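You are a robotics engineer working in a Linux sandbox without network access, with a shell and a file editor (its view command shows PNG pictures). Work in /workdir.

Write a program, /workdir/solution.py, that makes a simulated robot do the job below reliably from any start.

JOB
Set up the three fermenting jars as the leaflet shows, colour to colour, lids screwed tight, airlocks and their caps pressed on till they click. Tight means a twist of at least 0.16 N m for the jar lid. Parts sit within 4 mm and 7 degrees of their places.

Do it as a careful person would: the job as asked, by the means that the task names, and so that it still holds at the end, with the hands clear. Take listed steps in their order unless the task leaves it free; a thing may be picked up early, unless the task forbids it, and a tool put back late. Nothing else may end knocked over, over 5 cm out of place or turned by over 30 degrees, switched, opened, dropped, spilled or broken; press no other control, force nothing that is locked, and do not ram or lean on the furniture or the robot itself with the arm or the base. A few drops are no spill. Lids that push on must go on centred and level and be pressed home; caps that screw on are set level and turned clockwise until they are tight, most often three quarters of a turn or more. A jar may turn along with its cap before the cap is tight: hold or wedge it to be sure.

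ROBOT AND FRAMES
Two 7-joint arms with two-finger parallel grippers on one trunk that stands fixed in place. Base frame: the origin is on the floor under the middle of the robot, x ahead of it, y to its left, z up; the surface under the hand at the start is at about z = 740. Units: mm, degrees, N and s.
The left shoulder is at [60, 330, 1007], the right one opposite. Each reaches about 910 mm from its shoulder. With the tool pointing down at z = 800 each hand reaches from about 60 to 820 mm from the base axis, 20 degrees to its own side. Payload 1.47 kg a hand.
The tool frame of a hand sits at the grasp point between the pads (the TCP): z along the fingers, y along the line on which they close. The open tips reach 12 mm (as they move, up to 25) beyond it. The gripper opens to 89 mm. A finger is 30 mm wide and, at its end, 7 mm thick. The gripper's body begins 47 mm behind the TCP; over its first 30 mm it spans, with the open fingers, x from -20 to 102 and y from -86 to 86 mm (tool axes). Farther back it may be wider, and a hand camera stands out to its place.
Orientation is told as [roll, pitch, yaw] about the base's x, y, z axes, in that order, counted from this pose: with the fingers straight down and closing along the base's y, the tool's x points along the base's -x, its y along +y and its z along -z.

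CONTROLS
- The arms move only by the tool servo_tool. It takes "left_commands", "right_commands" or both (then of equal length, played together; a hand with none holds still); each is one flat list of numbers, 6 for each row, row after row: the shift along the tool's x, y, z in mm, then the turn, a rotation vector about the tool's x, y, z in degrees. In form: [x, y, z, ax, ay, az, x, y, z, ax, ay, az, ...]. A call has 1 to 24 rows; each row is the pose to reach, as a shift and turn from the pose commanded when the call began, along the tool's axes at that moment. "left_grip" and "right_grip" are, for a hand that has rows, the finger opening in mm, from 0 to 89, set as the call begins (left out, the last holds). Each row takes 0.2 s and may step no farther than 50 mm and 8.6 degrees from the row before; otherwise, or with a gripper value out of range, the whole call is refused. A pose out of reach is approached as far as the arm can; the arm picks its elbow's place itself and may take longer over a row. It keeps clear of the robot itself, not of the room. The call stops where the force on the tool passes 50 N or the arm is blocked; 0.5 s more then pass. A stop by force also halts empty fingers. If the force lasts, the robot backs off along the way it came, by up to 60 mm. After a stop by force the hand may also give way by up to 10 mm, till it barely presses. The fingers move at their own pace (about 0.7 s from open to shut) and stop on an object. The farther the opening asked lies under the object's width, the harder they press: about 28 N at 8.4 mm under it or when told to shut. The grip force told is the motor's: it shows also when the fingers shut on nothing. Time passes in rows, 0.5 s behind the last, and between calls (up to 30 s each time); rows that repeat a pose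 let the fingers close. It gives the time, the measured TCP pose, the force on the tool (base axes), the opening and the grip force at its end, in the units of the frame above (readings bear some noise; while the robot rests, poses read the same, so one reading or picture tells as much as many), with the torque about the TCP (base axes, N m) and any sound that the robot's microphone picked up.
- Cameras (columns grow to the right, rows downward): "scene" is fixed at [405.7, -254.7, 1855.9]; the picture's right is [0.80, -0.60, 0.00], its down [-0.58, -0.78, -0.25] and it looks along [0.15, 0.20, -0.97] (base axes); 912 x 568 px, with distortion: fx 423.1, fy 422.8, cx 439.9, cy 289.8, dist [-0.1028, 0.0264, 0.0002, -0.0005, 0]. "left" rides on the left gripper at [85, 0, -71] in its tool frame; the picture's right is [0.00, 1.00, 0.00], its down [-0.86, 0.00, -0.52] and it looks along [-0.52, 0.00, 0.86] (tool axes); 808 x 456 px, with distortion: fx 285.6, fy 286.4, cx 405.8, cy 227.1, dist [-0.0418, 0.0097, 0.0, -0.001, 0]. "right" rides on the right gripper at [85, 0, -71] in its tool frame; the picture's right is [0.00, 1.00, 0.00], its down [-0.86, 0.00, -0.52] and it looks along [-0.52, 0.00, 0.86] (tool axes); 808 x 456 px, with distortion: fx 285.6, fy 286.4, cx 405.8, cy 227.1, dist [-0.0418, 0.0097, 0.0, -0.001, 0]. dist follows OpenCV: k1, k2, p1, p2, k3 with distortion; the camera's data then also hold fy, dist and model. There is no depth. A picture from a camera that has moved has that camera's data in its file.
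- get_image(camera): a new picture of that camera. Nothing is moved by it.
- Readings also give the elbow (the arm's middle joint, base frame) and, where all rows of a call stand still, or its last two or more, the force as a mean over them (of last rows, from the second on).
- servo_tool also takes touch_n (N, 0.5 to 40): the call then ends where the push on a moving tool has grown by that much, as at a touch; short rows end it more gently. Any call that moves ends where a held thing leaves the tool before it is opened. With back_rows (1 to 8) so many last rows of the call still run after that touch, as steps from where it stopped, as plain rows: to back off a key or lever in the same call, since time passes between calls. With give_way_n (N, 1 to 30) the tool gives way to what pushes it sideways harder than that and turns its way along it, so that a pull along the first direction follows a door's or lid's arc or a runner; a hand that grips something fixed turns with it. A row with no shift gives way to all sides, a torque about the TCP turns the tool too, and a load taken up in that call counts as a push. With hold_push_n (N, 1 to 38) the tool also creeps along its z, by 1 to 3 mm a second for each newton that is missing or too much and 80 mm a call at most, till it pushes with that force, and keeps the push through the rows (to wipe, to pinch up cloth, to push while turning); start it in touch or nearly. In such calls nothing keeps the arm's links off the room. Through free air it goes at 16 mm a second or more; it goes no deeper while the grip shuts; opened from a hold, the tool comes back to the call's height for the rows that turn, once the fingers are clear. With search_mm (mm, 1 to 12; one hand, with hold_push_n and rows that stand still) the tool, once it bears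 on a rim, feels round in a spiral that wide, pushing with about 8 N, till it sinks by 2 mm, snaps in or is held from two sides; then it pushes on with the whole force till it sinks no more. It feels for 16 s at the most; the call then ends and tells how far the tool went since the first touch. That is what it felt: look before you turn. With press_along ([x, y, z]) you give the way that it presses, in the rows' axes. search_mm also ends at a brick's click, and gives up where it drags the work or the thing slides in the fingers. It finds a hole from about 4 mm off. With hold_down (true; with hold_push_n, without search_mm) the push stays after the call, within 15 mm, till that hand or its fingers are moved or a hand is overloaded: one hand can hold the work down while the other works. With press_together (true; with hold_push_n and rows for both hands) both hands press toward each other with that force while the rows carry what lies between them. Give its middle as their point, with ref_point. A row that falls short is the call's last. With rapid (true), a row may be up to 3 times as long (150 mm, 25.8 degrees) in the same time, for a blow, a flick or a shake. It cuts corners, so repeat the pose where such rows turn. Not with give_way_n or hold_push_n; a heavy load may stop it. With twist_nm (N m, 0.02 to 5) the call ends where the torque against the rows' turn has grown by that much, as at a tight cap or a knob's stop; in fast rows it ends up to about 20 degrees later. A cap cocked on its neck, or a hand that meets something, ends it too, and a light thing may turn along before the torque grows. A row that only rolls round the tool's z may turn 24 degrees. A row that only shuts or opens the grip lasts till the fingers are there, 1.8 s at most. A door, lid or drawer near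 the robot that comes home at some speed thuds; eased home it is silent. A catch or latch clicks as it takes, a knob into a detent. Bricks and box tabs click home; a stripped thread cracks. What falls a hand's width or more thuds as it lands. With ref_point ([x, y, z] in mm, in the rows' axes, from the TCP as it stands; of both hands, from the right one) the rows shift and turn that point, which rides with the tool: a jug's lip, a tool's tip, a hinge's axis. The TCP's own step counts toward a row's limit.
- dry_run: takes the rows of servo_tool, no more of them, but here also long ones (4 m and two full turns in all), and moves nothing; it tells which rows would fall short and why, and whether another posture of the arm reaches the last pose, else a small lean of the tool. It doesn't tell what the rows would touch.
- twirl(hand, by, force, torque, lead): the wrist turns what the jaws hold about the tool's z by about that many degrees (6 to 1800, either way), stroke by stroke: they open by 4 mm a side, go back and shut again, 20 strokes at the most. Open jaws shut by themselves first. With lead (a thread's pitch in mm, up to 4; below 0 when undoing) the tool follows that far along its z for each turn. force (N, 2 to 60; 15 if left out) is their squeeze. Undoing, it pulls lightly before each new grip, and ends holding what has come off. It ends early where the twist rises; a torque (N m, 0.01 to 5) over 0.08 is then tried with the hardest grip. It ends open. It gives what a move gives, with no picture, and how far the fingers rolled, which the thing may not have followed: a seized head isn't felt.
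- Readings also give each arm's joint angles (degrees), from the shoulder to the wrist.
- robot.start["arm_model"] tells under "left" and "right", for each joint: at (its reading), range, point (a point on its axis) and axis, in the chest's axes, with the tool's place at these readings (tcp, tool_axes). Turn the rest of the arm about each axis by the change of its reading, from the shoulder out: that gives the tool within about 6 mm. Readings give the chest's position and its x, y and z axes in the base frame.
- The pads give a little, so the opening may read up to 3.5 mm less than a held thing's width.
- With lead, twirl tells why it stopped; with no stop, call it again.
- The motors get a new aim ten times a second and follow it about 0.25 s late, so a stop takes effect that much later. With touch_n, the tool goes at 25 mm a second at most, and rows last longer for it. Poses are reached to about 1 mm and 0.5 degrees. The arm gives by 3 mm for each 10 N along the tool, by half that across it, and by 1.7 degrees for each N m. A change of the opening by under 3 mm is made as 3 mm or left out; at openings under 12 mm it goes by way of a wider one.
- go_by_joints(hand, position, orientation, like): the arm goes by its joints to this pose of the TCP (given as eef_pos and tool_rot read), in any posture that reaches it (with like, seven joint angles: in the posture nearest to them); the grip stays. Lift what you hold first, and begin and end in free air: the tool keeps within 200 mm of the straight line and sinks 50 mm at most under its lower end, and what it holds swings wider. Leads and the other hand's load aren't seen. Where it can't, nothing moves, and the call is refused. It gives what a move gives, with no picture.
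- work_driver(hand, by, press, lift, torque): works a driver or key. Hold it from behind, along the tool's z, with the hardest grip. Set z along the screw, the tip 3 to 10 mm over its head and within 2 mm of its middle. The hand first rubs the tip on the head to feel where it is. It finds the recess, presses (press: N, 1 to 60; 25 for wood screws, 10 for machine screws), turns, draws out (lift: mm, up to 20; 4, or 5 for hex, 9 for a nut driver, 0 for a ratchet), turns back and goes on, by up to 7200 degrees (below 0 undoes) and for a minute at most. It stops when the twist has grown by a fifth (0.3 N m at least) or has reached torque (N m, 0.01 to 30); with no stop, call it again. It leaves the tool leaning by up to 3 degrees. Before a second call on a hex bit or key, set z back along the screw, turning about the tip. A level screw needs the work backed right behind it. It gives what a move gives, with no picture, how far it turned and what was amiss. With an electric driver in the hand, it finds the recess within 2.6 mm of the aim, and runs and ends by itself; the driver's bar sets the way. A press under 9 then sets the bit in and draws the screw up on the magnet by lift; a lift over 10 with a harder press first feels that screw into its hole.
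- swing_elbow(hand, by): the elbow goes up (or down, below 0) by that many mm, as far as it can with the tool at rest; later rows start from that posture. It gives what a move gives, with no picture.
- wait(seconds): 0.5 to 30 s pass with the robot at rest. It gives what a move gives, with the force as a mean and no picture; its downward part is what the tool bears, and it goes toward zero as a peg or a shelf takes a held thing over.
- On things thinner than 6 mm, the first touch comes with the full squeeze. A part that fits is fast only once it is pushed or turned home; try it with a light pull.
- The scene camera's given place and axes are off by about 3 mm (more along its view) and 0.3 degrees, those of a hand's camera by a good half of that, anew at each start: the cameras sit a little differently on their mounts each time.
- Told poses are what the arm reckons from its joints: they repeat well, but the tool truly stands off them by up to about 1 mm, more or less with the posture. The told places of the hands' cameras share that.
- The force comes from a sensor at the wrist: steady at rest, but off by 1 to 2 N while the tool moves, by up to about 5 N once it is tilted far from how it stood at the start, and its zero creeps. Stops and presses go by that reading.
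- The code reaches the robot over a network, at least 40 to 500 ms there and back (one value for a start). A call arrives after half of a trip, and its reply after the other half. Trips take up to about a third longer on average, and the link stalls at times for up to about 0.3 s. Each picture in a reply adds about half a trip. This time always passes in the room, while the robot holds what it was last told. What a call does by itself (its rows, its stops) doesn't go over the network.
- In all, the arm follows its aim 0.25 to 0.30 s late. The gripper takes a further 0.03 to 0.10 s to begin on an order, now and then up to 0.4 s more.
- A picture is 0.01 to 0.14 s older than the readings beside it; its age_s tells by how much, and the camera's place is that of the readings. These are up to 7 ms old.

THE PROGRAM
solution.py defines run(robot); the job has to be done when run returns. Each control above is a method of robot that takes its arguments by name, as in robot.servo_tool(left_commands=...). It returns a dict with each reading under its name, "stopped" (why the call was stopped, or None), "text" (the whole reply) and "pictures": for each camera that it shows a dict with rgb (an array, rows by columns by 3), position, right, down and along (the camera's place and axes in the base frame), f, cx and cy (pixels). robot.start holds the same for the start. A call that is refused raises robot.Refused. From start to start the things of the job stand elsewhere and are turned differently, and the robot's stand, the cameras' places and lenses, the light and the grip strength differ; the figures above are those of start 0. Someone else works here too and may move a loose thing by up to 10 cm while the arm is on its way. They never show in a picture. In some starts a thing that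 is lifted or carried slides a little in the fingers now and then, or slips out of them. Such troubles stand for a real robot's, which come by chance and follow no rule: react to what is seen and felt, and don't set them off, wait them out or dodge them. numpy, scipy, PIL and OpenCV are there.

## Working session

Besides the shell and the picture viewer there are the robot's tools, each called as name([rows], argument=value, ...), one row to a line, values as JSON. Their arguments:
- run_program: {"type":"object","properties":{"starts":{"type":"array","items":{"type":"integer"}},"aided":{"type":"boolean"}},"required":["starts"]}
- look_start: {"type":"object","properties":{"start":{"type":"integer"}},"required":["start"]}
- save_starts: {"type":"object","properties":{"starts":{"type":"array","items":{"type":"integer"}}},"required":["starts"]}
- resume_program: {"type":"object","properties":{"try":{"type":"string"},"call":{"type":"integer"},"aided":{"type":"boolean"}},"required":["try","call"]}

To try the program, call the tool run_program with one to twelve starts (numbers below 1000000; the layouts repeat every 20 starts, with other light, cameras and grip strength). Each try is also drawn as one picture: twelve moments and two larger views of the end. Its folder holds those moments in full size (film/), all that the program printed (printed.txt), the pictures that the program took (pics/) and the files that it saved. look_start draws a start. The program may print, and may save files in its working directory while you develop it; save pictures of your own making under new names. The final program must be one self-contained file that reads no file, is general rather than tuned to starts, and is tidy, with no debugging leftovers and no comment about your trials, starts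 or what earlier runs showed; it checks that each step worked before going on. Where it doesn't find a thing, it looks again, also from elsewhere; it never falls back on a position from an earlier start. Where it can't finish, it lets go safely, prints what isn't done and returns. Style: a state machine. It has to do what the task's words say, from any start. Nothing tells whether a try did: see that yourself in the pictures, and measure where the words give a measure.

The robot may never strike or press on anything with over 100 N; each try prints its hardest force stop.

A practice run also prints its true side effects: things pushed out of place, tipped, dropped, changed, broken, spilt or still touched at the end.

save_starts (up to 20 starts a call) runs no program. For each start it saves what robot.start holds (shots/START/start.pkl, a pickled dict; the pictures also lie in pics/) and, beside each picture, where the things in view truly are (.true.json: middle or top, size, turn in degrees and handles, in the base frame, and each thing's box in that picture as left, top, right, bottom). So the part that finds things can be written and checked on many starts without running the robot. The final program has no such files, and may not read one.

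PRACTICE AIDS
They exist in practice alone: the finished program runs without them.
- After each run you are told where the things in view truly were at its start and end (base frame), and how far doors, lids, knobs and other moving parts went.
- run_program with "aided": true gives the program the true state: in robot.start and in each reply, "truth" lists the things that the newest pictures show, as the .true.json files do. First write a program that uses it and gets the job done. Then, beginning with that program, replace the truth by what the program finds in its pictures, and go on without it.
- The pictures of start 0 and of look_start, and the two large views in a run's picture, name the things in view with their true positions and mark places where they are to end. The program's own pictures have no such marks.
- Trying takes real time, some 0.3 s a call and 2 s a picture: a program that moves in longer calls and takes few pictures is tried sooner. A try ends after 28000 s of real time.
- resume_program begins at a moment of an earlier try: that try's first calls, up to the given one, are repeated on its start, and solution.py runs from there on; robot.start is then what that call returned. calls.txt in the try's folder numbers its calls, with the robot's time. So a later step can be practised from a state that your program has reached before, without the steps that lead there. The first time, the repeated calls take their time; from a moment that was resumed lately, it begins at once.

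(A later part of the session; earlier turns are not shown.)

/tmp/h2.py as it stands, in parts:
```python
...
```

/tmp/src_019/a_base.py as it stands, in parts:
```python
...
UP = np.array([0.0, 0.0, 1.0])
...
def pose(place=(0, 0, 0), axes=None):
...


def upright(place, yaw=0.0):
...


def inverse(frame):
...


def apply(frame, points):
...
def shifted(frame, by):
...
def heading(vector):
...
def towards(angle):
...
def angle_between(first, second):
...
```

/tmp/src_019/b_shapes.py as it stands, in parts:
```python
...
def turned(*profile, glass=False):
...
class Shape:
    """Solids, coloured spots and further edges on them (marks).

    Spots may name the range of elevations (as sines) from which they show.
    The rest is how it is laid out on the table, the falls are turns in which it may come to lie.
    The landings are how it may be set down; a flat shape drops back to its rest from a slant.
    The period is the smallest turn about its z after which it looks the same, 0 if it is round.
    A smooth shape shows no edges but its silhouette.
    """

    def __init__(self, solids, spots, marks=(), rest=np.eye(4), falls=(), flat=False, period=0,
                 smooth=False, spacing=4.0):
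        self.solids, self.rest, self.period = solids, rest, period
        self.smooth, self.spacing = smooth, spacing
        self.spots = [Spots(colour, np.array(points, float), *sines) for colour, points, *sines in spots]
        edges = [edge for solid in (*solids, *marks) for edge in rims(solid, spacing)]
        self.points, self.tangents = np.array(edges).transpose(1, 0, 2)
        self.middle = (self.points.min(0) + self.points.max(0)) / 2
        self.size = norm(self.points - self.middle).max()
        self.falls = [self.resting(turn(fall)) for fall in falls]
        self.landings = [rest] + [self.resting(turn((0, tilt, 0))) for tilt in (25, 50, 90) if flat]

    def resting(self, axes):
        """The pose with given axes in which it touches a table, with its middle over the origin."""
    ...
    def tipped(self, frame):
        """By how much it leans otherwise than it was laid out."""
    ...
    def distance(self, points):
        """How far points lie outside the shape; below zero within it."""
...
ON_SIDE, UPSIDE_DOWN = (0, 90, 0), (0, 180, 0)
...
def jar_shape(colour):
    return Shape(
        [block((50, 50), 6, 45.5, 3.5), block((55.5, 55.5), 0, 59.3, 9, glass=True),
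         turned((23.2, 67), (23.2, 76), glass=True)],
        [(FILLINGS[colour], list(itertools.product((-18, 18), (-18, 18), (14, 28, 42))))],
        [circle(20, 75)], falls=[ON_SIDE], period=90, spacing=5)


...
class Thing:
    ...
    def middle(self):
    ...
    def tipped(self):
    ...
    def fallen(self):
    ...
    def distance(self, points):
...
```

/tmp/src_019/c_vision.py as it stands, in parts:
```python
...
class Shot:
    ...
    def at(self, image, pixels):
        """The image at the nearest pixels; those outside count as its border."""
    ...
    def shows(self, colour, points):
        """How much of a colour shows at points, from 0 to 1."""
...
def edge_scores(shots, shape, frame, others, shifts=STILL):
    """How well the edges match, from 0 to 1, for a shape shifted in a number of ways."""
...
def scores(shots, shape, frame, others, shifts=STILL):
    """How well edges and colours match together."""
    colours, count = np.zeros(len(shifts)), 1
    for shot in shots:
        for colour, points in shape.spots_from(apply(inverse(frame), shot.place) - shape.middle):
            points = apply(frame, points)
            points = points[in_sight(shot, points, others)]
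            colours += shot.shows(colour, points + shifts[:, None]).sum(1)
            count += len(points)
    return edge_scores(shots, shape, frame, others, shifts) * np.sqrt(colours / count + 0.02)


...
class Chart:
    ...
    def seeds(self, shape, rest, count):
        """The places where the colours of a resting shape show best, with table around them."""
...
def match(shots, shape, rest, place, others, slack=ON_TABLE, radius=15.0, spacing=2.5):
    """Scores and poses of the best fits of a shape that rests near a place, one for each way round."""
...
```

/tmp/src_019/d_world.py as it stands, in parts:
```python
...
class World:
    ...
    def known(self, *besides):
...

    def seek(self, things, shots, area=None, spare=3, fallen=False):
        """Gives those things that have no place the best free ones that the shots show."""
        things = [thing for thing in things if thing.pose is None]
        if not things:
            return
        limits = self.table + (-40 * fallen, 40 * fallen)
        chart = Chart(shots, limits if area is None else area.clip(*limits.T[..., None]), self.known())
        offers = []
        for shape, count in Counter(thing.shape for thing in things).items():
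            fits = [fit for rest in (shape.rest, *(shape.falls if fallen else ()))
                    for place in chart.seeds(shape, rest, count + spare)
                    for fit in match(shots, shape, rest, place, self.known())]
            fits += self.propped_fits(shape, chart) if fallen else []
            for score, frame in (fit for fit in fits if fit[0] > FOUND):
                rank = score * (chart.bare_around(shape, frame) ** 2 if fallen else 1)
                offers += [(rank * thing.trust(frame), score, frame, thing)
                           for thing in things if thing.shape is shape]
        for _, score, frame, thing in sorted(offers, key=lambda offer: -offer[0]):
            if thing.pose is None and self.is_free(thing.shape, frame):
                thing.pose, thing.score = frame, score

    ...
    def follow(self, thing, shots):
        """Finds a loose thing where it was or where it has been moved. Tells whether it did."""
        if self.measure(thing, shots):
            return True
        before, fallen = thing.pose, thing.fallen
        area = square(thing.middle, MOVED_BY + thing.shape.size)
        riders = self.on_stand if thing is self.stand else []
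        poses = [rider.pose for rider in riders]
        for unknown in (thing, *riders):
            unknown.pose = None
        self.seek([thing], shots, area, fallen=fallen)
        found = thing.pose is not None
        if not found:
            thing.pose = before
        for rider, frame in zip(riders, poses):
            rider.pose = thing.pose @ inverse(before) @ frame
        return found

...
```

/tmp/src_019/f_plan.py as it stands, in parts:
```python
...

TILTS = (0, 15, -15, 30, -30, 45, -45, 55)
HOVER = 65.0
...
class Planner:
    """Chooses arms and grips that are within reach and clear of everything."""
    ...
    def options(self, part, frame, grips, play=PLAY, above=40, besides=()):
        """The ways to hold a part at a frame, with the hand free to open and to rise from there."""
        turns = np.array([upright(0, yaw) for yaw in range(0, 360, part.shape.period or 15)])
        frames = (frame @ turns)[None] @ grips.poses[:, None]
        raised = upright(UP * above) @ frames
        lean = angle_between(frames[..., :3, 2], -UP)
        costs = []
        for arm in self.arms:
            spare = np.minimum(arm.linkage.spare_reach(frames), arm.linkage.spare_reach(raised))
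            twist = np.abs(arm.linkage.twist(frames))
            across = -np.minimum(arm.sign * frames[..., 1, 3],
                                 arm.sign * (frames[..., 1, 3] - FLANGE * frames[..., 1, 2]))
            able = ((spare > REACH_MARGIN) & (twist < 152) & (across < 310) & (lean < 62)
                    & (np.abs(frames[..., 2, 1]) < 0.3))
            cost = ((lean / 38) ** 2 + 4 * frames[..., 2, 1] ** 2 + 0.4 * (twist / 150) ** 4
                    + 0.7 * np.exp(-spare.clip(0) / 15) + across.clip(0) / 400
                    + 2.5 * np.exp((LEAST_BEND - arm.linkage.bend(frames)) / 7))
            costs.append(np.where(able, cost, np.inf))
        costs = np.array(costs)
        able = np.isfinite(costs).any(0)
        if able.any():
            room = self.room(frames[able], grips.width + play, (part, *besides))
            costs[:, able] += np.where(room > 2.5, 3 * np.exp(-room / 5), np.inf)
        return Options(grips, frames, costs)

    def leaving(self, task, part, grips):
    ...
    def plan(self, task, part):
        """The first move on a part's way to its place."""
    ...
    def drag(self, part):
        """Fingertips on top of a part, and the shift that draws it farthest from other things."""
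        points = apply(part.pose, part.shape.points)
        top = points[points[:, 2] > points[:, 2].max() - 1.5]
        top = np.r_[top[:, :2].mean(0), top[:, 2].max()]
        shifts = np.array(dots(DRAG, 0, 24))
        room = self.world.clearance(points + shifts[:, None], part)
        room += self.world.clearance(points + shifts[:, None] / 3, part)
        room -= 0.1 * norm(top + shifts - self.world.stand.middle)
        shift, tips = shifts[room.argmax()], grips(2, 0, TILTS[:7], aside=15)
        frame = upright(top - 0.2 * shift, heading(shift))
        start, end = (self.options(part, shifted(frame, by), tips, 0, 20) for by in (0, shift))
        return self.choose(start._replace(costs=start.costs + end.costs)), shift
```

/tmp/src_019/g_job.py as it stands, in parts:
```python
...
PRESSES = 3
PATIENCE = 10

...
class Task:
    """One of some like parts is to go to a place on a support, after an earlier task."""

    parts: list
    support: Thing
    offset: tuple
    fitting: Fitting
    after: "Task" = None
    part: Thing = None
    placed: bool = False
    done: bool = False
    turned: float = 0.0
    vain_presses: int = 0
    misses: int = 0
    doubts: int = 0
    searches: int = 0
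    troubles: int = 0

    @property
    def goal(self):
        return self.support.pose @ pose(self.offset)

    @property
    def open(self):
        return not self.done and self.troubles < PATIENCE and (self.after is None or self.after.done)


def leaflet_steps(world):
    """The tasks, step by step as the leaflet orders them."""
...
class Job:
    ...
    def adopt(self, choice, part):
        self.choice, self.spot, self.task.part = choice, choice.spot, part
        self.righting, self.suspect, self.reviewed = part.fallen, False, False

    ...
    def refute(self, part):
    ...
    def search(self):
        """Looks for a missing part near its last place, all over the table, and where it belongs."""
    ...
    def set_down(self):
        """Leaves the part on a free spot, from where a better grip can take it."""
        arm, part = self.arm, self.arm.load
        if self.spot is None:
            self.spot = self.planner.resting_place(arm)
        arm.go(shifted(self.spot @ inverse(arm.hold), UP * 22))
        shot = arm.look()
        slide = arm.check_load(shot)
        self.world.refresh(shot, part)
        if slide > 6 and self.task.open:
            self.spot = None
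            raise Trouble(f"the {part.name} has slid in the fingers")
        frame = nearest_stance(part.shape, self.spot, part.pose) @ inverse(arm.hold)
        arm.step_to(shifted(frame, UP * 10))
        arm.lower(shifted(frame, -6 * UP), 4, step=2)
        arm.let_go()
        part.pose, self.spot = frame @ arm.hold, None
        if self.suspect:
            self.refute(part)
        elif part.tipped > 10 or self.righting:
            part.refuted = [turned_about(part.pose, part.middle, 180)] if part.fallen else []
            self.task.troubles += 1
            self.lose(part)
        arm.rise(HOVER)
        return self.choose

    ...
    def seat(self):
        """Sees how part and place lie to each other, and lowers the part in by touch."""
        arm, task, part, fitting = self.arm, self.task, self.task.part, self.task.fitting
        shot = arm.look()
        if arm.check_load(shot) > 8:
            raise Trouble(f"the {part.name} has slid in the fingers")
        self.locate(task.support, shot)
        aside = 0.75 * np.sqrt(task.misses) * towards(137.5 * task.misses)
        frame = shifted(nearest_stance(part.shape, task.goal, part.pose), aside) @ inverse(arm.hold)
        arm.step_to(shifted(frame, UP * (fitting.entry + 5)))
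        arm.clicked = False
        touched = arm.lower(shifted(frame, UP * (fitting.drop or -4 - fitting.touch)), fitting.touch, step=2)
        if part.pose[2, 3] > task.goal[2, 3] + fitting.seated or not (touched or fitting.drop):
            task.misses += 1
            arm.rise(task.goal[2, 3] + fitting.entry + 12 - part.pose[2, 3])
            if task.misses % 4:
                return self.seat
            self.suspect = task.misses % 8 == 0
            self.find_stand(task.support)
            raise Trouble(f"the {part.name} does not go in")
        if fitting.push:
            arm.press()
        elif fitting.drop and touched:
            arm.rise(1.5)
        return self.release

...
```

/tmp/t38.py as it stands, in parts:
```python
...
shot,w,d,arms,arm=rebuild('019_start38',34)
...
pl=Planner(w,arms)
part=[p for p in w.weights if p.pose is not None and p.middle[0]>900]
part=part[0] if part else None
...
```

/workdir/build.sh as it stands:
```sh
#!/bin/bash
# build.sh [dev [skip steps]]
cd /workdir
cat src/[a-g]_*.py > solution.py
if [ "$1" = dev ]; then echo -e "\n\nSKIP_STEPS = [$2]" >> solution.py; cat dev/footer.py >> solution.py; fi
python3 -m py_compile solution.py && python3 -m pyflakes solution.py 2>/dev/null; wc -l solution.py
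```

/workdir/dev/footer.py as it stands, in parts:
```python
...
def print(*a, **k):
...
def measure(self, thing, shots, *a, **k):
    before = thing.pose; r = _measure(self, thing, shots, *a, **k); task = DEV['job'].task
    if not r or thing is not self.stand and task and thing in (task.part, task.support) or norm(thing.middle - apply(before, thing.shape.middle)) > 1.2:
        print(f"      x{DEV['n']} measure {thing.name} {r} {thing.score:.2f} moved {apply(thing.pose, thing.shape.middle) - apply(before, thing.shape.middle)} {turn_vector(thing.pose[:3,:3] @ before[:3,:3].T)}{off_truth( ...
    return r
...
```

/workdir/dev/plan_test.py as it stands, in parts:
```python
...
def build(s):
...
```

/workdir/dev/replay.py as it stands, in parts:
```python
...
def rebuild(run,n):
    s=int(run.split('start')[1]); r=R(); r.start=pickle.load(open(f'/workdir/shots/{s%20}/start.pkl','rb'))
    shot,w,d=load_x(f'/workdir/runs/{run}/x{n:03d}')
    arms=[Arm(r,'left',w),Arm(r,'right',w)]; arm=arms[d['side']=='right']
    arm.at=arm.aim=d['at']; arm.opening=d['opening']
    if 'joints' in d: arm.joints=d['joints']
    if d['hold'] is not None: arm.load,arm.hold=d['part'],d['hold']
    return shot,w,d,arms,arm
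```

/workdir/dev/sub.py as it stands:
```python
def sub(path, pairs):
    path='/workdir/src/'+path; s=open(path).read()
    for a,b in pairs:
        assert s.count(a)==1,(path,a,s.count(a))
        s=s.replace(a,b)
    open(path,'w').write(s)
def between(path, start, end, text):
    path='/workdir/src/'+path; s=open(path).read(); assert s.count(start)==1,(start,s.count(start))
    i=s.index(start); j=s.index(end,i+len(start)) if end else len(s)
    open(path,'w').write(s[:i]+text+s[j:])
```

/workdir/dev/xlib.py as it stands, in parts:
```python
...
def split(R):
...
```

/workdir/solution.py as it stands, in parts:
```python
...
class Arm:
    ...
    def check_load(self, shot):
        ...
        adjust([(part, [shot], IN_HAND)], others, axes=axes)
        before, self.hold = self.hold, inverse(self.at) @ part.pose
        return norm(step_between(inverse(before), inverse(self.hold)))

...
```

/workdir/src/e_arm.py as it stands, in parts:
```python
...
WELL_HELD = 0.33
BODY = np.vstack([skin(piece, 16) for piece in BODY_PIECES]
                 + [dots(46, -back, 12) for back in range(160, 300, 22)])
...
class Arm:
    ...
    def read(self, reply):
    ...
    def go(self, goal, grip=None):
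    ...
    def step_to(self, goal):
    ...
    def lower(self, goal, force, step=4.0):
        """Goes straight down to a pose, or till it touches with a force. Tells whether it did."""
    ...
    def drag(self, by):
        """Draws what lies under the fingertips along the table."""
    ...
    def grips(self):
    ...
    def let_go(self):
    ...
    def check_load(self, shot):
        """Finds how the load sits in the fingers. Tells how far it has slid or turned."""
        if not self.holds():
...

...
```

View /tmp/s.png

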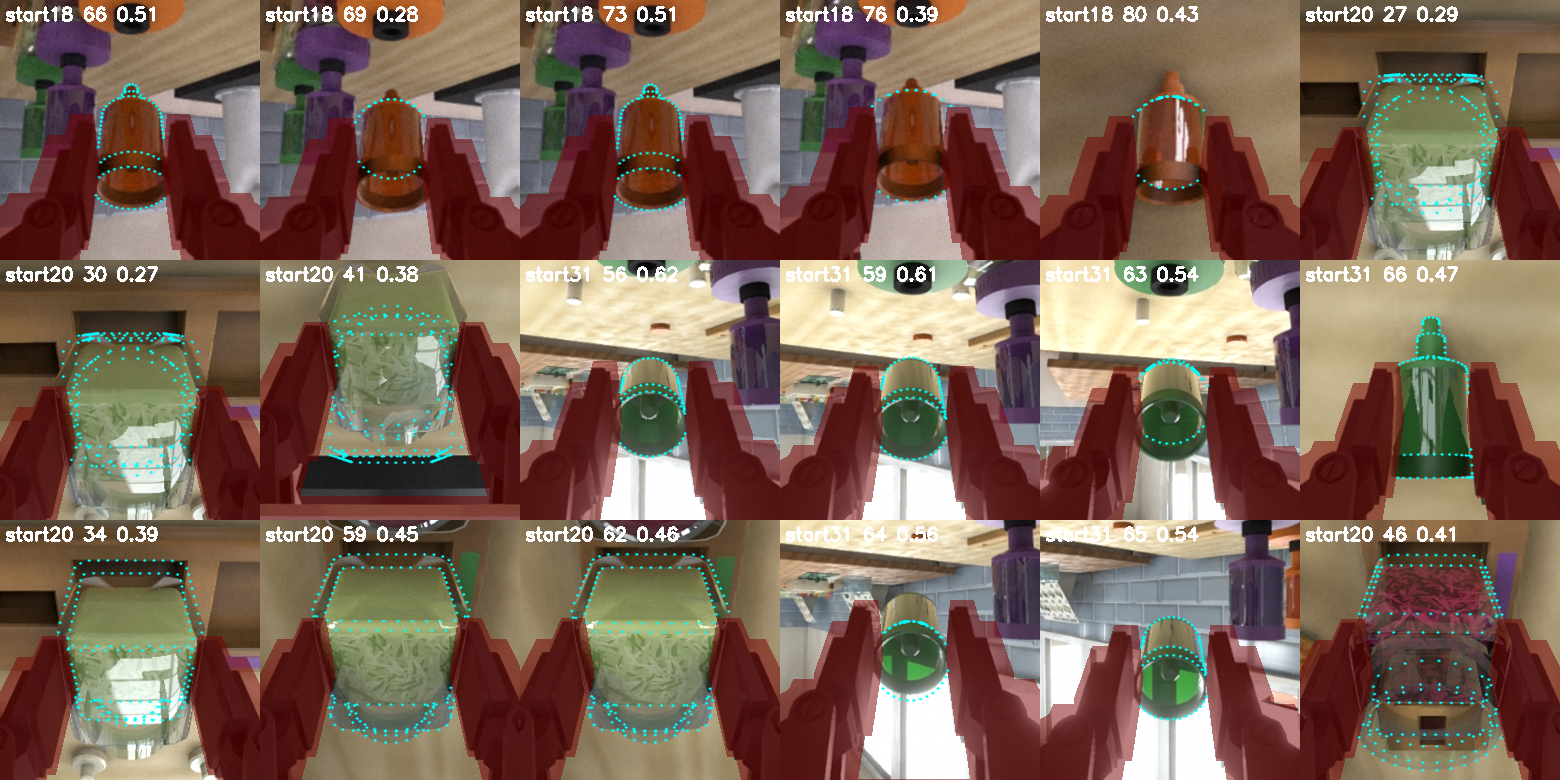

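```bash
cd /workdir; export OMP_NUM_THREADS=1; sed -i "s/arm.load,arm.hold=d\['part'\],d\['hold'\]/arm.load,arm.hold,arm.width=d['part'],d['hold'],d['opening']/" dev/replay.py; python3 /tmp/h2.py
```

```text
018_start18 66 airlock 0.16 then 0.57 -100.0 0.9s | 018_start18 67 airlock 0.14 then 0.63 -99.0 0.9s | 018_start18 68 airlock 0.16 then 0.61 -99.0 0.9s | 018_start18 69 airlock 0.13 then 0.63 -99.0 0.9s | 018_start18 73 airlock 0.14 then 0.64 -100.0 0.9s | 018_start18 74 airlock 0.16 then 0.62 -100.0 0.9s | 018_start18 75 airlock 0.14 then 0.62 -100.0 0.8s | 018_start18 76 airlock 0.14 then 0.58 -77.0 0.9s | 018_start18 80 airlock 0.17 then 0.52 -76.0 0.8s | 019_start20 27 jar 0.18 then 0.30 -27.0 1.4s | 019_start20 28 jar 0.18 then 0.18 0.0 1.4s | 019_start20 29 jar 0.17 then 0.29 -96.0 1.4s | 019_start20 30 jar 0.17 then 0.29 99.0 1.4s | 019_start20 41 jar 0.24 then 0.38 -60.0 1.3s | 019_start20 59 jar 0.28 then 0.41 92.0 1.4s | 019_start20 60 jar 0.27 then 0.42 89.0 1.3s | 019_start20 61 jar 0.28 then 0.43 89.0 1.4s | 019_start20 62 jar 0.32 then 0.45 89.0 1.3s | 019_start20 66 jar 0.29 then 0.41 92.0 1.4s | 019_start20 68 jar 0.3 then 0.41 91.0 1.4s | 019_start20 129 jar 0.29 then 0.46 -80.0 1.2s | 019_start31 56 airlock 0.15 then 0.60 -100.0 0.8s | 019_start31 57 airlock 0.18 then 0.57 -100.0 0.9s | 019_start31 58 airlock 0.16 then 0.57 -99.0 0.9s | 019_start31 59 airlock 0.17 then 0.56 -100.0 0.9s | 019_start31 63 airlock 0.2 then 0.56 -98.0 0.9s | 019_start31 64 airlock 0.27 then 0.51 -89.0 1.0s | 019_start31 65 airlock 0.28 then 0.53 -73.0 1.0s | 019_start31 66 airlock 0.11 then 0.52 -30.0 1.1s | 019_start35 33 weight 0.27 then 0.39 -35.0 0.6s | 
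[('start17', 38, 'weight', 0.31), ('_start6', 27, 'weight', 0.33), ('start20', 34, 'jar', 0.25), ('start20', 35, 'jar', 0.26), ('start20', 36, 'jar', 0.25), ('start20', 37, 'jar', 0.25), ('start20', 67, 'jar', 0.32), ('start20', 69, 'jar', 0.31), ('start20', 73, 'jar', 0.27), ('start20', 134, 'jar', 0.32), ('start31', 93, 'airlock', 0.31), ('start31', 105, 'airlock', 0.31), ('start31', 106, 'airlock', 0.32), ('start31', 107, 'airlock', 0.31), ('start33', 33, 'weight', 0.29), ('start34', 27, 'weight', 0.33), ('start36', 21, 'jar', 0.31), ('start36', 24, 'jar', 0.32), ('start36', 27, 'weight', 0.33), ('start38', 27, 'weight', 0.32)]
```

View /tmp/s.png

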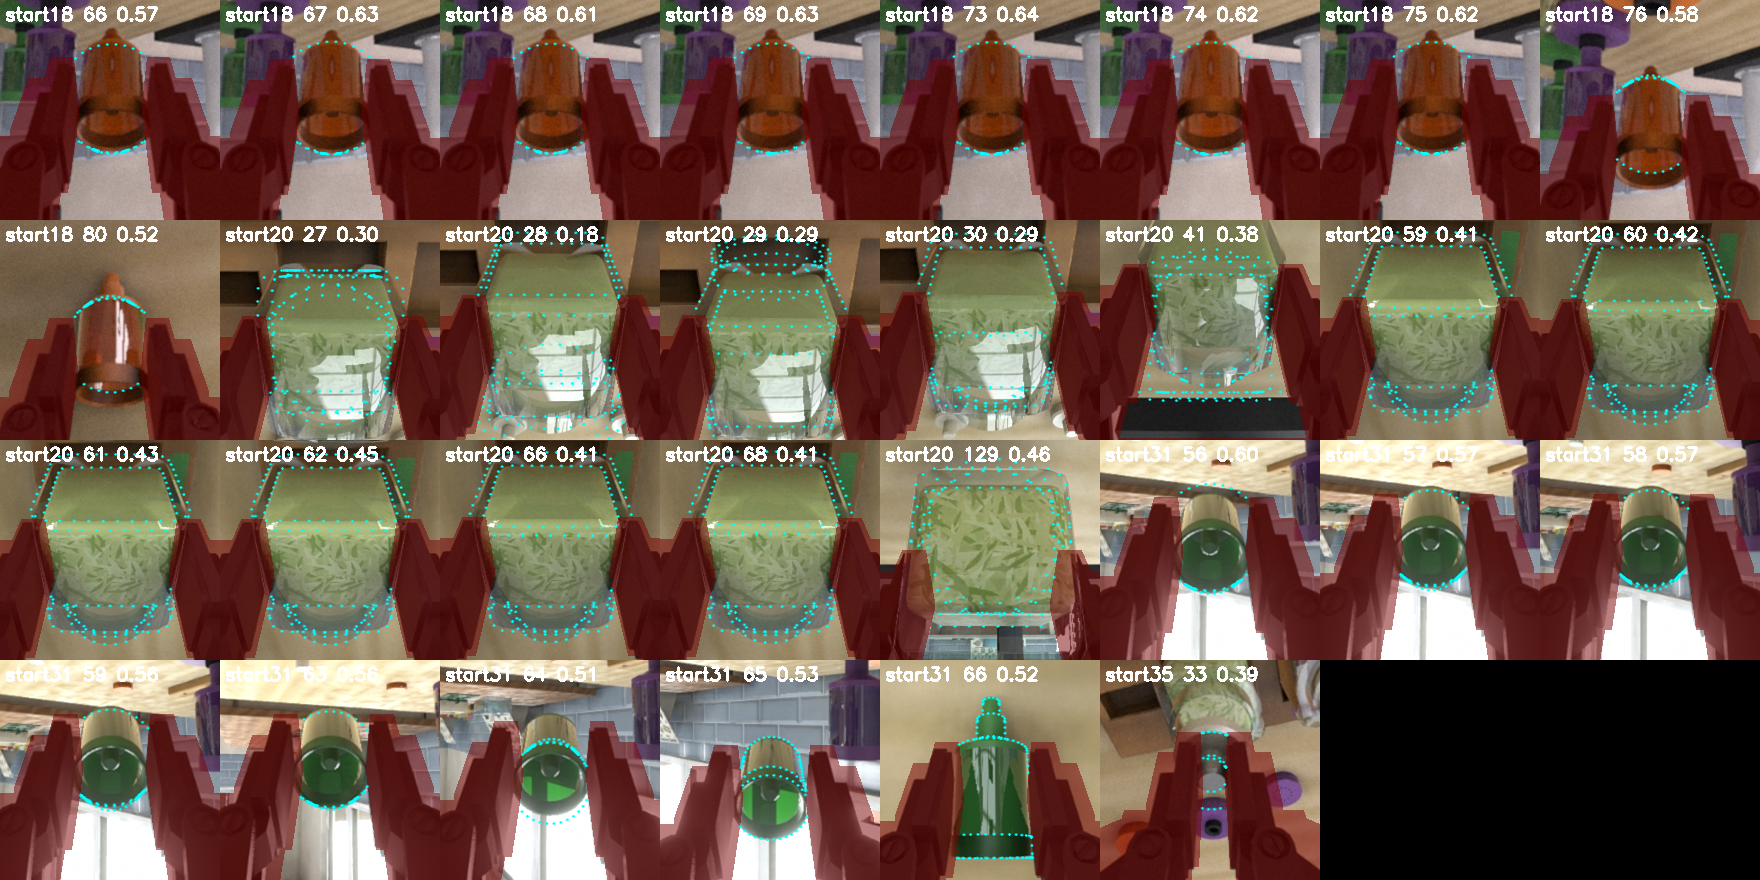

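```bash
cd /workdir; export OMP_NUM_THREADS=1; cp /tmp/src_019/e_arm.py src/e_arm.py; cat > /tmp/e1.py <<'E'
exec(open('/workdir/dev/sub.py').read())
sub('e_arm.py',[
("BODY = np.vstack","WELL_HELD = 0.24    # the least edge score of a load that sits as it is thought to\nBODY = np.vstack"),
('''        """Finds how the load sits in the fingers. Tells how far it has slid or turned."""''',
 '''        """Finds how the load sits in the fingers, if that shows. Tells how far it has slid or turned."""'''),
('''        before, self.hold = self.hold, inverse(self.at) @ part.pose
        return''','''        before, part.score = self.hold, edge_scores([shot], part.shape, part.pose, others)[0]
        if part.score > WELL_HELD:
            self.hold = inverse(self.at) @ part.pose
        part.pose = self.at @ self.hold
        return'''),
])
sub('b_shapes.py',[
('''    A smooth shape shows no edges but its silhouette.
''','''    A smooth shape shows no edges but its silhouette. Once it has fallen, its scores need a gain.
'''),
("smooth=False, spacing=4.0):","smooth=False, gain=1.0, spacing=4.0):"),
("self.smooth, self.spacing = smooth, spacing","self.smooth, self.gain, self.spacing = smooth, gain, spacing"),
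("falls=[ON_SIDE], period=90, spacing=5)","falls=[ON_SIDE], period=90, gain=1.45, spacing=5)"),
])
sub('c_vision.py',[
("    return edge_scores(shots, shape, frame, others, shifts) * np.sqrt(colours / count + 0.02)",
 "    gain = shape.gain if shape.tipped(frame) > 45 else 1\n    return gain * edge_scores(shots, shape, frame, others, shifts) * np.sqrt(colours / count + 0.02)"),
])
sub('d_world.py',[
('''    def seek(self, things, shots, area=None, spare=3, fallen=False):
        """Gives those things that have no place the best free ones that the shots show."""''',
'''    def seek(self, things, shots, area=None, spare=3, fallen=False, rest=None):
        """Gives those things that have no place the best free ones that the shots show.

        They are sought as they were laid out, or in a given rest, or however they may have fallen.
        """'''),
('''            fits = [fit for rest in (shape.rest, *(shape.falls if fallen else ()))
                    for place in chart.seeds(shape, rest, count + spare)
                    for fit in match(shots, shape, rest, place, self.known())]''',
'''            stances = [shape.rest if rest is None else rest, *(shape.falls if fallen else ())]
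            fits = [fit for stance in stances for place in chart.seeds(shape, stance, count + spare)
                    for fit in match(shots, shape, stance, place, self.known())]'''),
('''        before, fallen = thing.pose, thing.fallen
''','''        before = thing.pose
        rest = thing.shape.resting(before[:3, :3]) if thing.fallen else None
'''),
("self.seek([thing], shots, area, fallen=fallen)","self.seek([thing], shots, area, rest=rest)"),
])
sub('f_plan.py',[
("TILTS = (0, 15, -15, 30, -30, 45, -45, 55)","TILTS = (0, 15, -15, 30, -30, 45, -45, 53, 60)"),
("part.shape.period or 15","part.shape.period or 10"),
("grips(2, 0, TILTS[:7], aside=15)","grips(2, 0, aside=15)"),
])
sub('g_job.py',[
("PATIENCE = 10","PATIENCE = 16"),
("        self.choice, self.spot, self.task.part = choice, choice.spot, part\n","        self.choice, self.spot, self.task.part, self.task.misses = choice, choice.spot, part, 0\n"),
("        arm.go(shifted(self.spot @ inverse(arm.hold), UP * 22))","        arm.go(shifted(self.spot @ inverse(arm.hold), UP * part.shape.size))"),
('''        arm.step_to(shifted(frame, UP * 10))
        arm.lower(shifted(frame, -6 * UP), 4, step=2)
        arm.let_go()
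        part.pose, self.spot = frame @ arm.hold, None
        if self.suspect:
            self.refute(part)
        elif part.tipped > 10 or self.righting:''','''        arm.step_to(shifted(frame, UP * part.shape.size))
        arm.lower(shifted(frame, -6 * UP), 4, step=2)
        unsure = part.score < WELL_HELD or abs(arm.at[2, 3] - frame[2, 3]) > 6.5
        arm.let_go()
        part.pose, self.spot = frame @ arm.hold, None
        if self.suspect:
            self.refute(part)
        elif part.tipped > 10 or self.righting or unsure:'''),
('''            if task.misses % 4:
                return self.seat
            self.suspect = task.misses % 8 == 0
''','''            self.suspect = part.score < WELL_HELD or task.misses >= 8
            if task.misses % 4 and not self.suspect:
                return self.seat
'''),
])
E
python3 /tmp/e1.py; grep -h -B1 " set_down " runs/01[89]_*/log.txt | grep lower | sed 's/.*to \[\([^]]*\)\] touch \([A-Za-z]*\).*/\1 \2/' | awk '{print $(NF-1)}' | sort -n | tr '\n' ' '
```

```text
3.4 4.5 5.8 5.9 5.9 5.9 6. 6. 6.1 6.1 6.1 6.2 6.2 6.2 6.2 6.3 6.4 6.4 6.5 6.5 6.5 6.5 6.7 6.7 6.8 7. 7. 7. 7.1 7.1 7.3 7.7 8. 13.9 14.2 17. 
```

```bash
cd /workdir; export OMP_NUM_THREADS=1; cat > /tmp/e1.py <<'E'
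exec(open('/workdir/dev/sub.py').read())
sub('g_job.py',[
('''        arm.lower(shifted(frame, -6 * UP), 4, step=2)
        unsure = part.score < WELL_HELD or abs(arm.at[2, 3] - frame[2, 3]) > 6.5
''','''        if not arm.lower(shifted(frame, UP * 10), 4):
            arm.lower(shifted(frame, -6 * UP), 4, step=2)
        unsure = part.score < WELL_HELD or abs(arm.at[2, 3] - frame[2, 3]) > 3
'''),
("        aside = 0.75 * np.sqrt(task.misses) * towards(137.5 * task.misses)",
 "        aside = (0.75 + task.troubles / 30) * np.sqrt(task.misses) * towards(137.5 * task.misses)"),
])
E
python3 /tmp/e1.py; cat > /tmp/slips.py <<'E'
import re,glob,sys
for f in sorted(glob.glob(f'/workdir/runs/{sys.argv[1]}_*/log.txt')):
    L=open(f).read().split('\n'); cur=''
    for i,l in enumerate(L):
        if l.startswith('== '): cur=re.sub(r'== \d+ cpu \d+ ','',l).split(' ->')[0]
        if l.startswith('Trouble') and ('left the tool' in l or 'has left' in l):
            rec=next((x for x in L[i:] if ' recover ' in x),''); sk=next((x for x in L[i:] if 'seek ' in x),'')
            print(f.split('/')[-2][4:],cur,re.search(r'row \d+|has left',l)[0],'|',re.search(r'\[.*?\]',rec)[0] if rec else '','|',sk.strip()[:70])
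E
python3 /tmp/slips.py "01[4589]"
```

```text
start13 purple cap at [ 617.5 -433.   745.7] row 6 | [ 617.4 -434.3  989. ] | seek purple cap [ 599. -430.] 0.74
start14 purple airlock at [ 614.7 -262.6  757. ] row 5 | [ 587.3 -257.8  953.8] | seek purple airlock [ 622. -203.] 0.39
start6 carrot jar at [468.8   8.2 778. ] row 7 | [460.2  -9.5 966. ] | seek carrot jar [482. -51.] 0.48
start6 bell at [ 465.8 -303.9  755.2] row 11 | [ 515.1 -222.4 1026.5] | seek bell [ 503. -272.] 0.40 TIPPED 90
start6 slate at [ 717.8 -210.6  769.9] row 5 | [ 716.3 -213.1  988.6] | seek slate [ 655. -251.] 0.41 TIPPED 100
start6 tamper at [698.9  32.1 798.5] row 4 | [ 694.5   29.4 1037.5] | seek tamper [705.  37.] 0.56
start13 cabbage jar at [567.3  61.5 778. ] row 5 | [567.7  62.3 964.2] | seek cabbage jar [553.  84.] 0.48
start13 purple airlock at [ 371.7 -362.8  757. ] row 4 | [ 366.  -336.2  948.1] | seek purple airlock [ 368. -351.] 0.39
start13 tamper at [ 707.6 -232.9  798.5] row 4 | [ 707.8 -232.5  977.8] | seek tamper [ 775. -305.] 0.41 TIPPED 92
start14 bell at [ 632.  -301.7  755.3] row 14 | [ 601.1 -117.1  972.9] | seek bell [ 696. -158.] 0.54 TIPPED 90
start17 beetroot jar at [613.8 366.4 778. ] row 6 | [612.8 366.9 992.9] | seek beetroot jar [641. 333.] 0.51
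start17 bell at [ 557.9 -295.   755.3] row 11 | [ 577.  -201.   974.9] | seek bell [ 673. -447.] 0.49 TIPPED 180
start17 bell at [ 673.3 -447.5  755.3] row 14 | [ 579.5 -347.2  962.1] | seek bell [ 682. -421.] 0.62
start18 cabbage jar at [637.8 347.3 778. ] row 5 | [638.1 348.1 968.3] | seek cabbage jar [653. 333.] 0.52
start18 green airlock at [410.9 -30.8 757. ] row 8 | [416.1 -56.8 999.9] | seek green airlock [ 461. -123.] 0.40; orange airlock [ 439. -225.] 0.
start18 bell at [ 531.3 -282.1  755.3] row 6 | [ 529.8 -283.9  966.4] | seek bell [ 530. -289.] 0.57
start6 orange airlock at [ 536.6 -582.4  757. ] row 10 | [550.7  13.8 912.4] | seek orange airlock [731. -93.] 0.37
start20 cabbage jar at [674.6 202.5 778. ] row 5 | [674.6 203.3 981.6] | seek cabbage jar [634. 258.] 0.39; orange lid [630. 445.] 0.57
start20 cabbage jar at [633.8 256.8 778. ] row 6 | [633.3 260.  992.3] | seek cabbage jar [590. 262.] 0.36; weight [546. 307.] 0.29 TIPPED 127
start20 orange airlock at [ 718.  -531.9  757. ] row 8 | [ 690.3 -475.2  884.6] | seek orange airlock [ 712. -517.] 0.36
start31 green airlock at [519.1   3.2 757. ] row 5 | [541.    5.7 969.7] | seek green airlock [533. -20.] 0.42
start31 green cap at [ 755.4 -240.8  745.7] row 4 | [ 755.6 -240.8  945.8] | seek green cap [ 766. -232.] 0.79
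```

```bash
cd /workdir; export OMP_NUM_THREADS=1; cat > /tmp/t38c.py <<'E'
exec(open('/tmp/t38.py').read().split("G=grips")[0])
task=leaflet_steps(w)[1][2]
for xy in ((937,303),(945,330),(955,400),(960,330),(930,450),(900,-300),(940,-330),(800,-700)):
    part.pose=upright((*xy,740)); t0=time.time(); c=pl.plan(task,part); dr=None if c else pl.drag(part)
    print(xy,c and (c.arm.side,round(c.cost,1),[round(angle_between(f[:3,2],-UP)) for f in c.frames],c.spot is not None),dr and (dr[0] is not None,dr[1].round()),'%.1fs'%(time.time()-t0))
E
python3 /tmp/t38c.py | tail -8; (python3 dev/plan_test.py test 0 1 2 3 4 5 6 7 8 9 > /tmp/p1.txt &  python3 dev/plan_test.py test 10 11 12 13 14 15 16 17 18 19 > /tmp/p2.txt; wait); cat /tmp/p1.txt /tmp/p2.txt | cut -c1-260
```

```text
(937, 303) ('left', np.float64(10.8), [60, 60], False) None 0.1s
(945, 330) None (False, array([-23., -13.,   0.])) 0.2s
(955, 400) None (False, array([-18., -18.,   0.])) 0.1s
(960, 330) None (False, array([-23., -13.,   0.])) 0.1s
(930, 450) ('left', np.float64(6.1), [53, 53], False) None 0.1s
(900, -300) ('right', np.float64(3.3), [45, 45], False) None 0.1s
(940, -330) ('right', np.float64(8.2), [60, 60], False) None 0.1s
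(800, -700) None (False, array([-7., 25.,  0.])) 0.1s
0 airl>:l0/6.6 airl:l45/2.9 airl>:r0/7.0 airl:r45/3.0 airl>:r0/6.3 airl:r45/2.9
1 airl:r60/3.5 airl:r45/3.1 airl:r45/3.4
2 weig:l45/3.6 airl:r60/4.3 airl:r45/3.0 airl>:r0/6.3 airl:r45/2.9 cap:r30/2.2 slat:l30/2.9
3 airl:r45/3.6 !!NONE purple airlock [ 650. -461.  757.] blocker None !!NONE orange airlock [ 825. -395.  757.] blocker None bell:r15/2.1 slat:l30/4.1
4 ?carrot jar airl:r60/3.4 airl:r45/3.2 airl:r45/3.4
5 jar>:l45/6.3 airl:r45/3.0 airl>:r0/6.4 airl:r45/3.1 airl:r45/3.1
6 weig:l45/3.9 airl:r45/2.9 airl>:r0/6.5 airl:r45/3.2 airl>:r0/6.3 airl:r45/3.2
7 airl>:r0/7.2 airl:r45/2.9 airl:r60/3.6 airl:l60/3.9
8 lid:l30/3.0 airl:r45/3.4 airl:l45/4.5 airl:r45/3.2
9 ?carrot jar airl>:l15/6.5 airl:l45/2.9 airl>:r10/6.6 airl:r45/3.1 airl:r45/3.2
10 airl:l45/3.7 airl>:r15/7.5 airl:r45/3.2 airl>:r0/6.4 airl:l45/3.2
11 airl>:r45/9.5 airl:r45/3.1 airl>:r0/6.2 airl:r45/3.1 airl>:r0/6.1 airl:r45/3.0 slat:r15/2.4
12 airl:r60/3.5 airl:r45/3.0 airl>:r0/6.6 airl:r45/3.0
13 weig:l45/4.5 airl:r45/3.0 airl:r45/3.1 airl:r60/3.7
14 airl:r60/6.1 airl:l45/4.3 airl:r45/3.0 cap:r45/3.7
15 airl>:r5/2.2 airl:r45/3.6 airl>:r0/8.3 airl:r45/3.2 airl:r35/3.4 bell>:r35/3.5
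16 airl>:r0/6.4 airl:l45/2.9 airl>:r0/6.1 airl:r45/3.0 airl:r60/3.6 !!NONE slate [440. 255. 770.] blocker tamper
17 airl>:r10/6.6 airl:r45/3.0 airl:r35/3.2 airl:r35/3.3
18 weig:l45/3.5 weig:l60/5.1 airl:r45/3.7 airl:r35/3.4 airl:r60/3.6 slat>:l0/5.5
19 lid:l45/3.8 airl>:l0/6.2 airl:l45/3.0 airl:r45/4.1 airl>:r0/6.8 airl:r45/3.4
```

```bash
cd /workdir; export OMP_NUM_THREADS=1; cat > /tmp/t3.py <<'E'
__name__='x'
exec(open('/workdir/dev/plan_test.py').read())
w,arms=build(3); pl=Planner(w,arms); steps=leaflet_steps(w)
print(w.stand.middle,heading(w.stand.pose[:3,0]),w.leaflet.pose[:3,3],w.rack.middle)
for st in steps[:3]:
    for t in st:
        p=[p for p in t.parts if p not in w.on_stand][0]; p.pose=t.goal; w.on_stand.append(p)
for t in sorted(steps[3],key=lambda t:-t.goal[0,3]):
    p=t.parts[0]; g=t.fitting.grips
    s,e=pl.options(p,p.pose,g),pl.leaving(t,p,g)
    print(p.name,p.middle,t.goal[:3,3]); print(' start',s.costs.min(2).round(1).tolist()); print(' end',e.costs.min(2).round(1).tolist())
    c=pl.plan(t,p); print(c and (c.arm.side,c.cost,c.spot is not None)); print([(o.name,o.middle.round()) for o in w.known(p) if o.distance(t.goal[None,:3,3])[0]<120 and o not in w.on_stand])
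    p.pose=t.goal; w.on_stand.append(p)
E
python3 /tmp/t3.py
```

```text
Traceback (most recent call last):
  File "/tmp/t3.py", line 2, in <module>
    exec(open('/workdir/dev/plan_test.py').read())
    ~~~~^^^^^^^^^^^^^^^^^^^^^^^^^^^^^^^^^^^^^^^^^^
  File "<string>", line 1, in <module>
  File "<string>", line 2, in <module>
  File "g_job", line 12, in <module>
AttributeError: 'NoneType' object has no attribute '__dict__'. Did you mean: '__dir__'?
```

```bash
cd /workdir; export OMP_NUM_THREADS=1; sed -i 's/    after: "Task" = None/    after: object = None/' src/g_job.py; python3 /tmp/t3.py
```

```text
[595.54 101.43 754.9 ] -91.27133845436967 [845.74  30.69 742.01] [ 696.81 -379.09  747.75]
green airlock [ 423.36 -279.5   757.  ] [602.13 177.3  829.2 ]
 start [[inf, inf, inf, 1.5, 1.3, 1.1, 0.9, 1.8, 3.5], [1.5, 0.8, 2.2, 0.3, 0.3, 0.3, 0.4, 0.8, 1.6]]
 end [[1.4, 2.5, 0.9, inf, inf, inf, inf, inf, inf], [2.0, 3.2, 1.4, inf, inf, inf, inf, inf, inf]]
('right', np.float64(3.5514212476860942), False)
[('stand', array([596., 101., 755.]))]
purple airlock [ 650.43 -460.86  757.  ] [600.45 101.32 829.2 ]
 start [[inf, inf, inf, inf, inf, inf, inf, inf, inf], [inf, inf, inf, inf, inf, inf, inf, inf, inf]]
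 end [[1.5, 2.6, 1.0, inf, inf, inf, inf, inf, inf], [1.7, 2.8, 1.2, inf, inf, inf, inf, inf, inf]]
None
[('stand', array([596., 101., 755.]))]
orange airlock [ 824.87 -394.92  757.  ] [598.76  25.34 829.2 ]
 start [[inf, inf, inf, inf, inf, inf, inf, inf, inf], [inf, inf, inf, inf, inf, inf, inf, inf, inf]]
 end [[1.7, 2.8, 1.1, inf, inf, inf, inf, inf, inf], [1.5, 2.6, 0.9, inf, inf, inf, inf, inf, inf]]
None
[('stand', array([596., 101., 755.]))]
```

```bash
cd /workdir; export OMP_NUM_THREADS=1; cat > /tmp/t3b.py <<'E'
exec(open('/tmp/t3.py').read().split("for st in")[0])
for t in w.known(): print(t.name,t.middle.round(),t.pose[:3,2].round(2), end=' ; ')
print()
for p in w.cups[1:]:
    print(p.name,[(o.name,round(float(o.distance(apply(p.pose,p.shape.points)).min()))) for o in w.known(p) if o.distance(apply(p.pose,p.shape.points)).min()<70])
E
python3 /tmp/t3b.py; ls runs | grep -E "start(3|23)$"; ls -la dev/worlds/w3.pkl
```

```text
[595.54 101.43 754.9 ] -91.27133845436967 [845.74  30.69 742.01] [ 696.81 -379.09  747.75]
leaflet [921.  31. 872.] [ 0.5  -0.    0.87] ; stand [596. 101. 755.] [0. 0. 1.] ; rack [ 697. -379.  748.] [0. 0. 1.] ; cabbage jar [590. 364. 778.] [-0.  0.  1.] ; beetroot jar [693. 238. 778.] [ 0. -0.  1.] ; carrot jar [793. 361. 778.] [-0. -0.  1.] ; weight [341. 147. 753.] [ 0. -0.  1.] ; weight [702. 403. 753.] [-0. -0.  1.] ; weight [692. 317. 753.] [ 0. -0.  1.] ; green lid [562. 439. 751.] [-0.  0.  1.] ; purple lid [756. 154. 751.] [ 0. -0.  1.] ; orange lid [373. 304. 751.] [-0.  0.  1.] ; green airlock [ 423. -280.  757.] [-0.03 -1.   -0.  ] ; purple airlock [ 650. -461.  757.] [-0.08  1.   -0.  ] ; orange airlock [ 825. -395.  757.] [ 0.02 -1.    0.  ] ; bell [ 629. -324.  755.] [0. 0. 1.] ; bell [ 797. -105.  755.] [ 0. -0.  1.] ;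 bell [ 672. -562.  755.] [-0.  0.  1.] ; green cap [ 807. -308.  746.] [ 0. -0.  1.] ; purple cap [ 492. -207.  746.] [ 0. -0.  1.] ; orange cap [ 738. -237.  746.] [ 0. -0.  1.] ; slate [ 655. -142.  770.] [0. 0. 1.] ; tamper [717. -98. 799.] [-0.  0.  1.] ; 
purple airlock [('rack', 0), ('bell', 58)]
orange airlock [('green cap', 34)]
010_start3
013_start3
014_start3
-rw-r--r-- 1 agent agent 3960 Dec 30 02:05 dev/worlds/w3.pkl
```

look_start(start=3)

```text
clock: 0.0
left_eef_pos: [459.7, 252.8, 987.2]
left_tool_rot: [0.0, 0.0, -0.1]
left_wrist_force: [0.0, 0.0, 0.0]
left_moment: [0.0, 0.0, 0.0]
left_opening: 88.8
left_finger_force: 0.1
left_joint angles: [79.6, -27.9, -59.3, 125.8, -25.2, 71.0, -148.0]
left_elbow: [84.0, 450.1, 1279.2]
right_eef_pos: [436.9, -153.5, 1067.5]
right_tool_rot: [0.0, -0.1, 0.0]
right_wrist_force: [0.0, 0.0, 0.0]
right_moment: [0.0, 0.0, 0.0]
right_opening: 88.8
right_finger_force: 0.1
right_joint angles: [86.0, -21.5, -50.7, 112.9, -16.8, 81.4, -140.1]
right_elbow: [95.1, -408.8, 1291.9]
chest position: [0.0, 0.3, 1006.9]
chest axes: [[1.0, 0.0004, 0.0], [-0.0004, 1.0, 0.0], [0.0, 0.0, 1.0]]
pictures: runs/020_start3/pics/000_scene.png, runs/020_start3/pics/000_right.png, runs/020_start3/pics/000_left.png
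```

```bash
cd /workdir; export OMP_NUM_THREADS=1; sed -i 's/for yaw in range(0, 360, part.shape.period or 10)/for yaw in np.arange(0, 360, part.shape.period or 7.5)/' src/f_plan.py; (python3 dev/plan_test.py test 3 15 16 2 14 > /tmp/p1.txt &  python3 dev/plan_test.py fallen 3 8 > /tmp/p2.txt; wait); cat /tmp/p1.txt /tmp/p2.txt | cut -c1-460
```

```text
3 airl:r45/3.5 airl>:r0/8.6 airl:l45/3.0 airl>:r0/6.8 airl:r45/3.0 bell:r15/2.6 slat:l30/4.1
15 airl>:r5/1.8 airl:r45/3.6 airl>:r0/8.0 airl:r45/3.2 airl:r35/3.4 bell>:r35/3.5
16 airl>:r0/6.4 airl:l45/2.9 airl:r60/5.3 airl:r60/3.6 !!NONE slate [440. 255. 770.] blocker tamper
2 weig:l45/3.6 airl:r60/4.2 airl:r45/3.0 airl>:r0/6.3 airl:r45/2.9 cap:r30/2.1 slat:l30/2.9
14 airl:r60/4.6 airl:l45/4.3 airl:r45/3.0 cap:r45/3.7
3 jar90>0[55,35;0s] weight127>127[6,2;3s]>50[27,50;2s] lid90>25[26,41;1s] lid180>90[40,50;6s]>25[15,50;1s] airlock90>0[35,55;2s] bell90>90[5,5;2s]>0[55,35;0s] bell180>90[40,50;6s]>90[0,8;2s]>0[50,40;0s] cap90>25[26,40;1s] cap180>90[55,35;6s]>25[25,40;1s] slate90>0[45,45;1s] slate100>100[5,5;1s]>0[60,40;0s] tamper92>0[37,55;0s]
8 jar90>0[35,55;0s] weight127>50[33,45;2s] lid90>25[15,51;1s] lid180>90[40,50;6s]>0[40,50;0s] airlock90>0[35,56;2s] bell90>0[50,40;0s] bell180>90[40,50;6s]>0[35,55;0s] cap90>25[21,46;2s] cap180>90[55,35;4s]>25[20,46;1s] slate90>0[40,50;0s] slate100>100[5,5;1s]>0[60,40;0s] tamper92>0[37,55;0s]
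```

View /workdir/runs/020_start3/pics/000_scene.png

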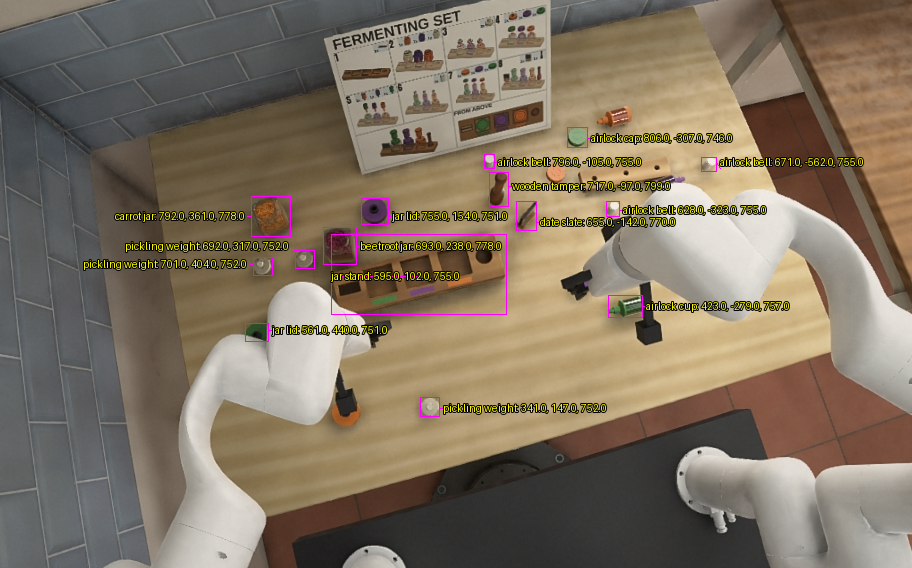

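```bash
cd /workdir; ./build.sh dev; cp -r src /tmp/src_021
```

```text
2222 solution.py
```

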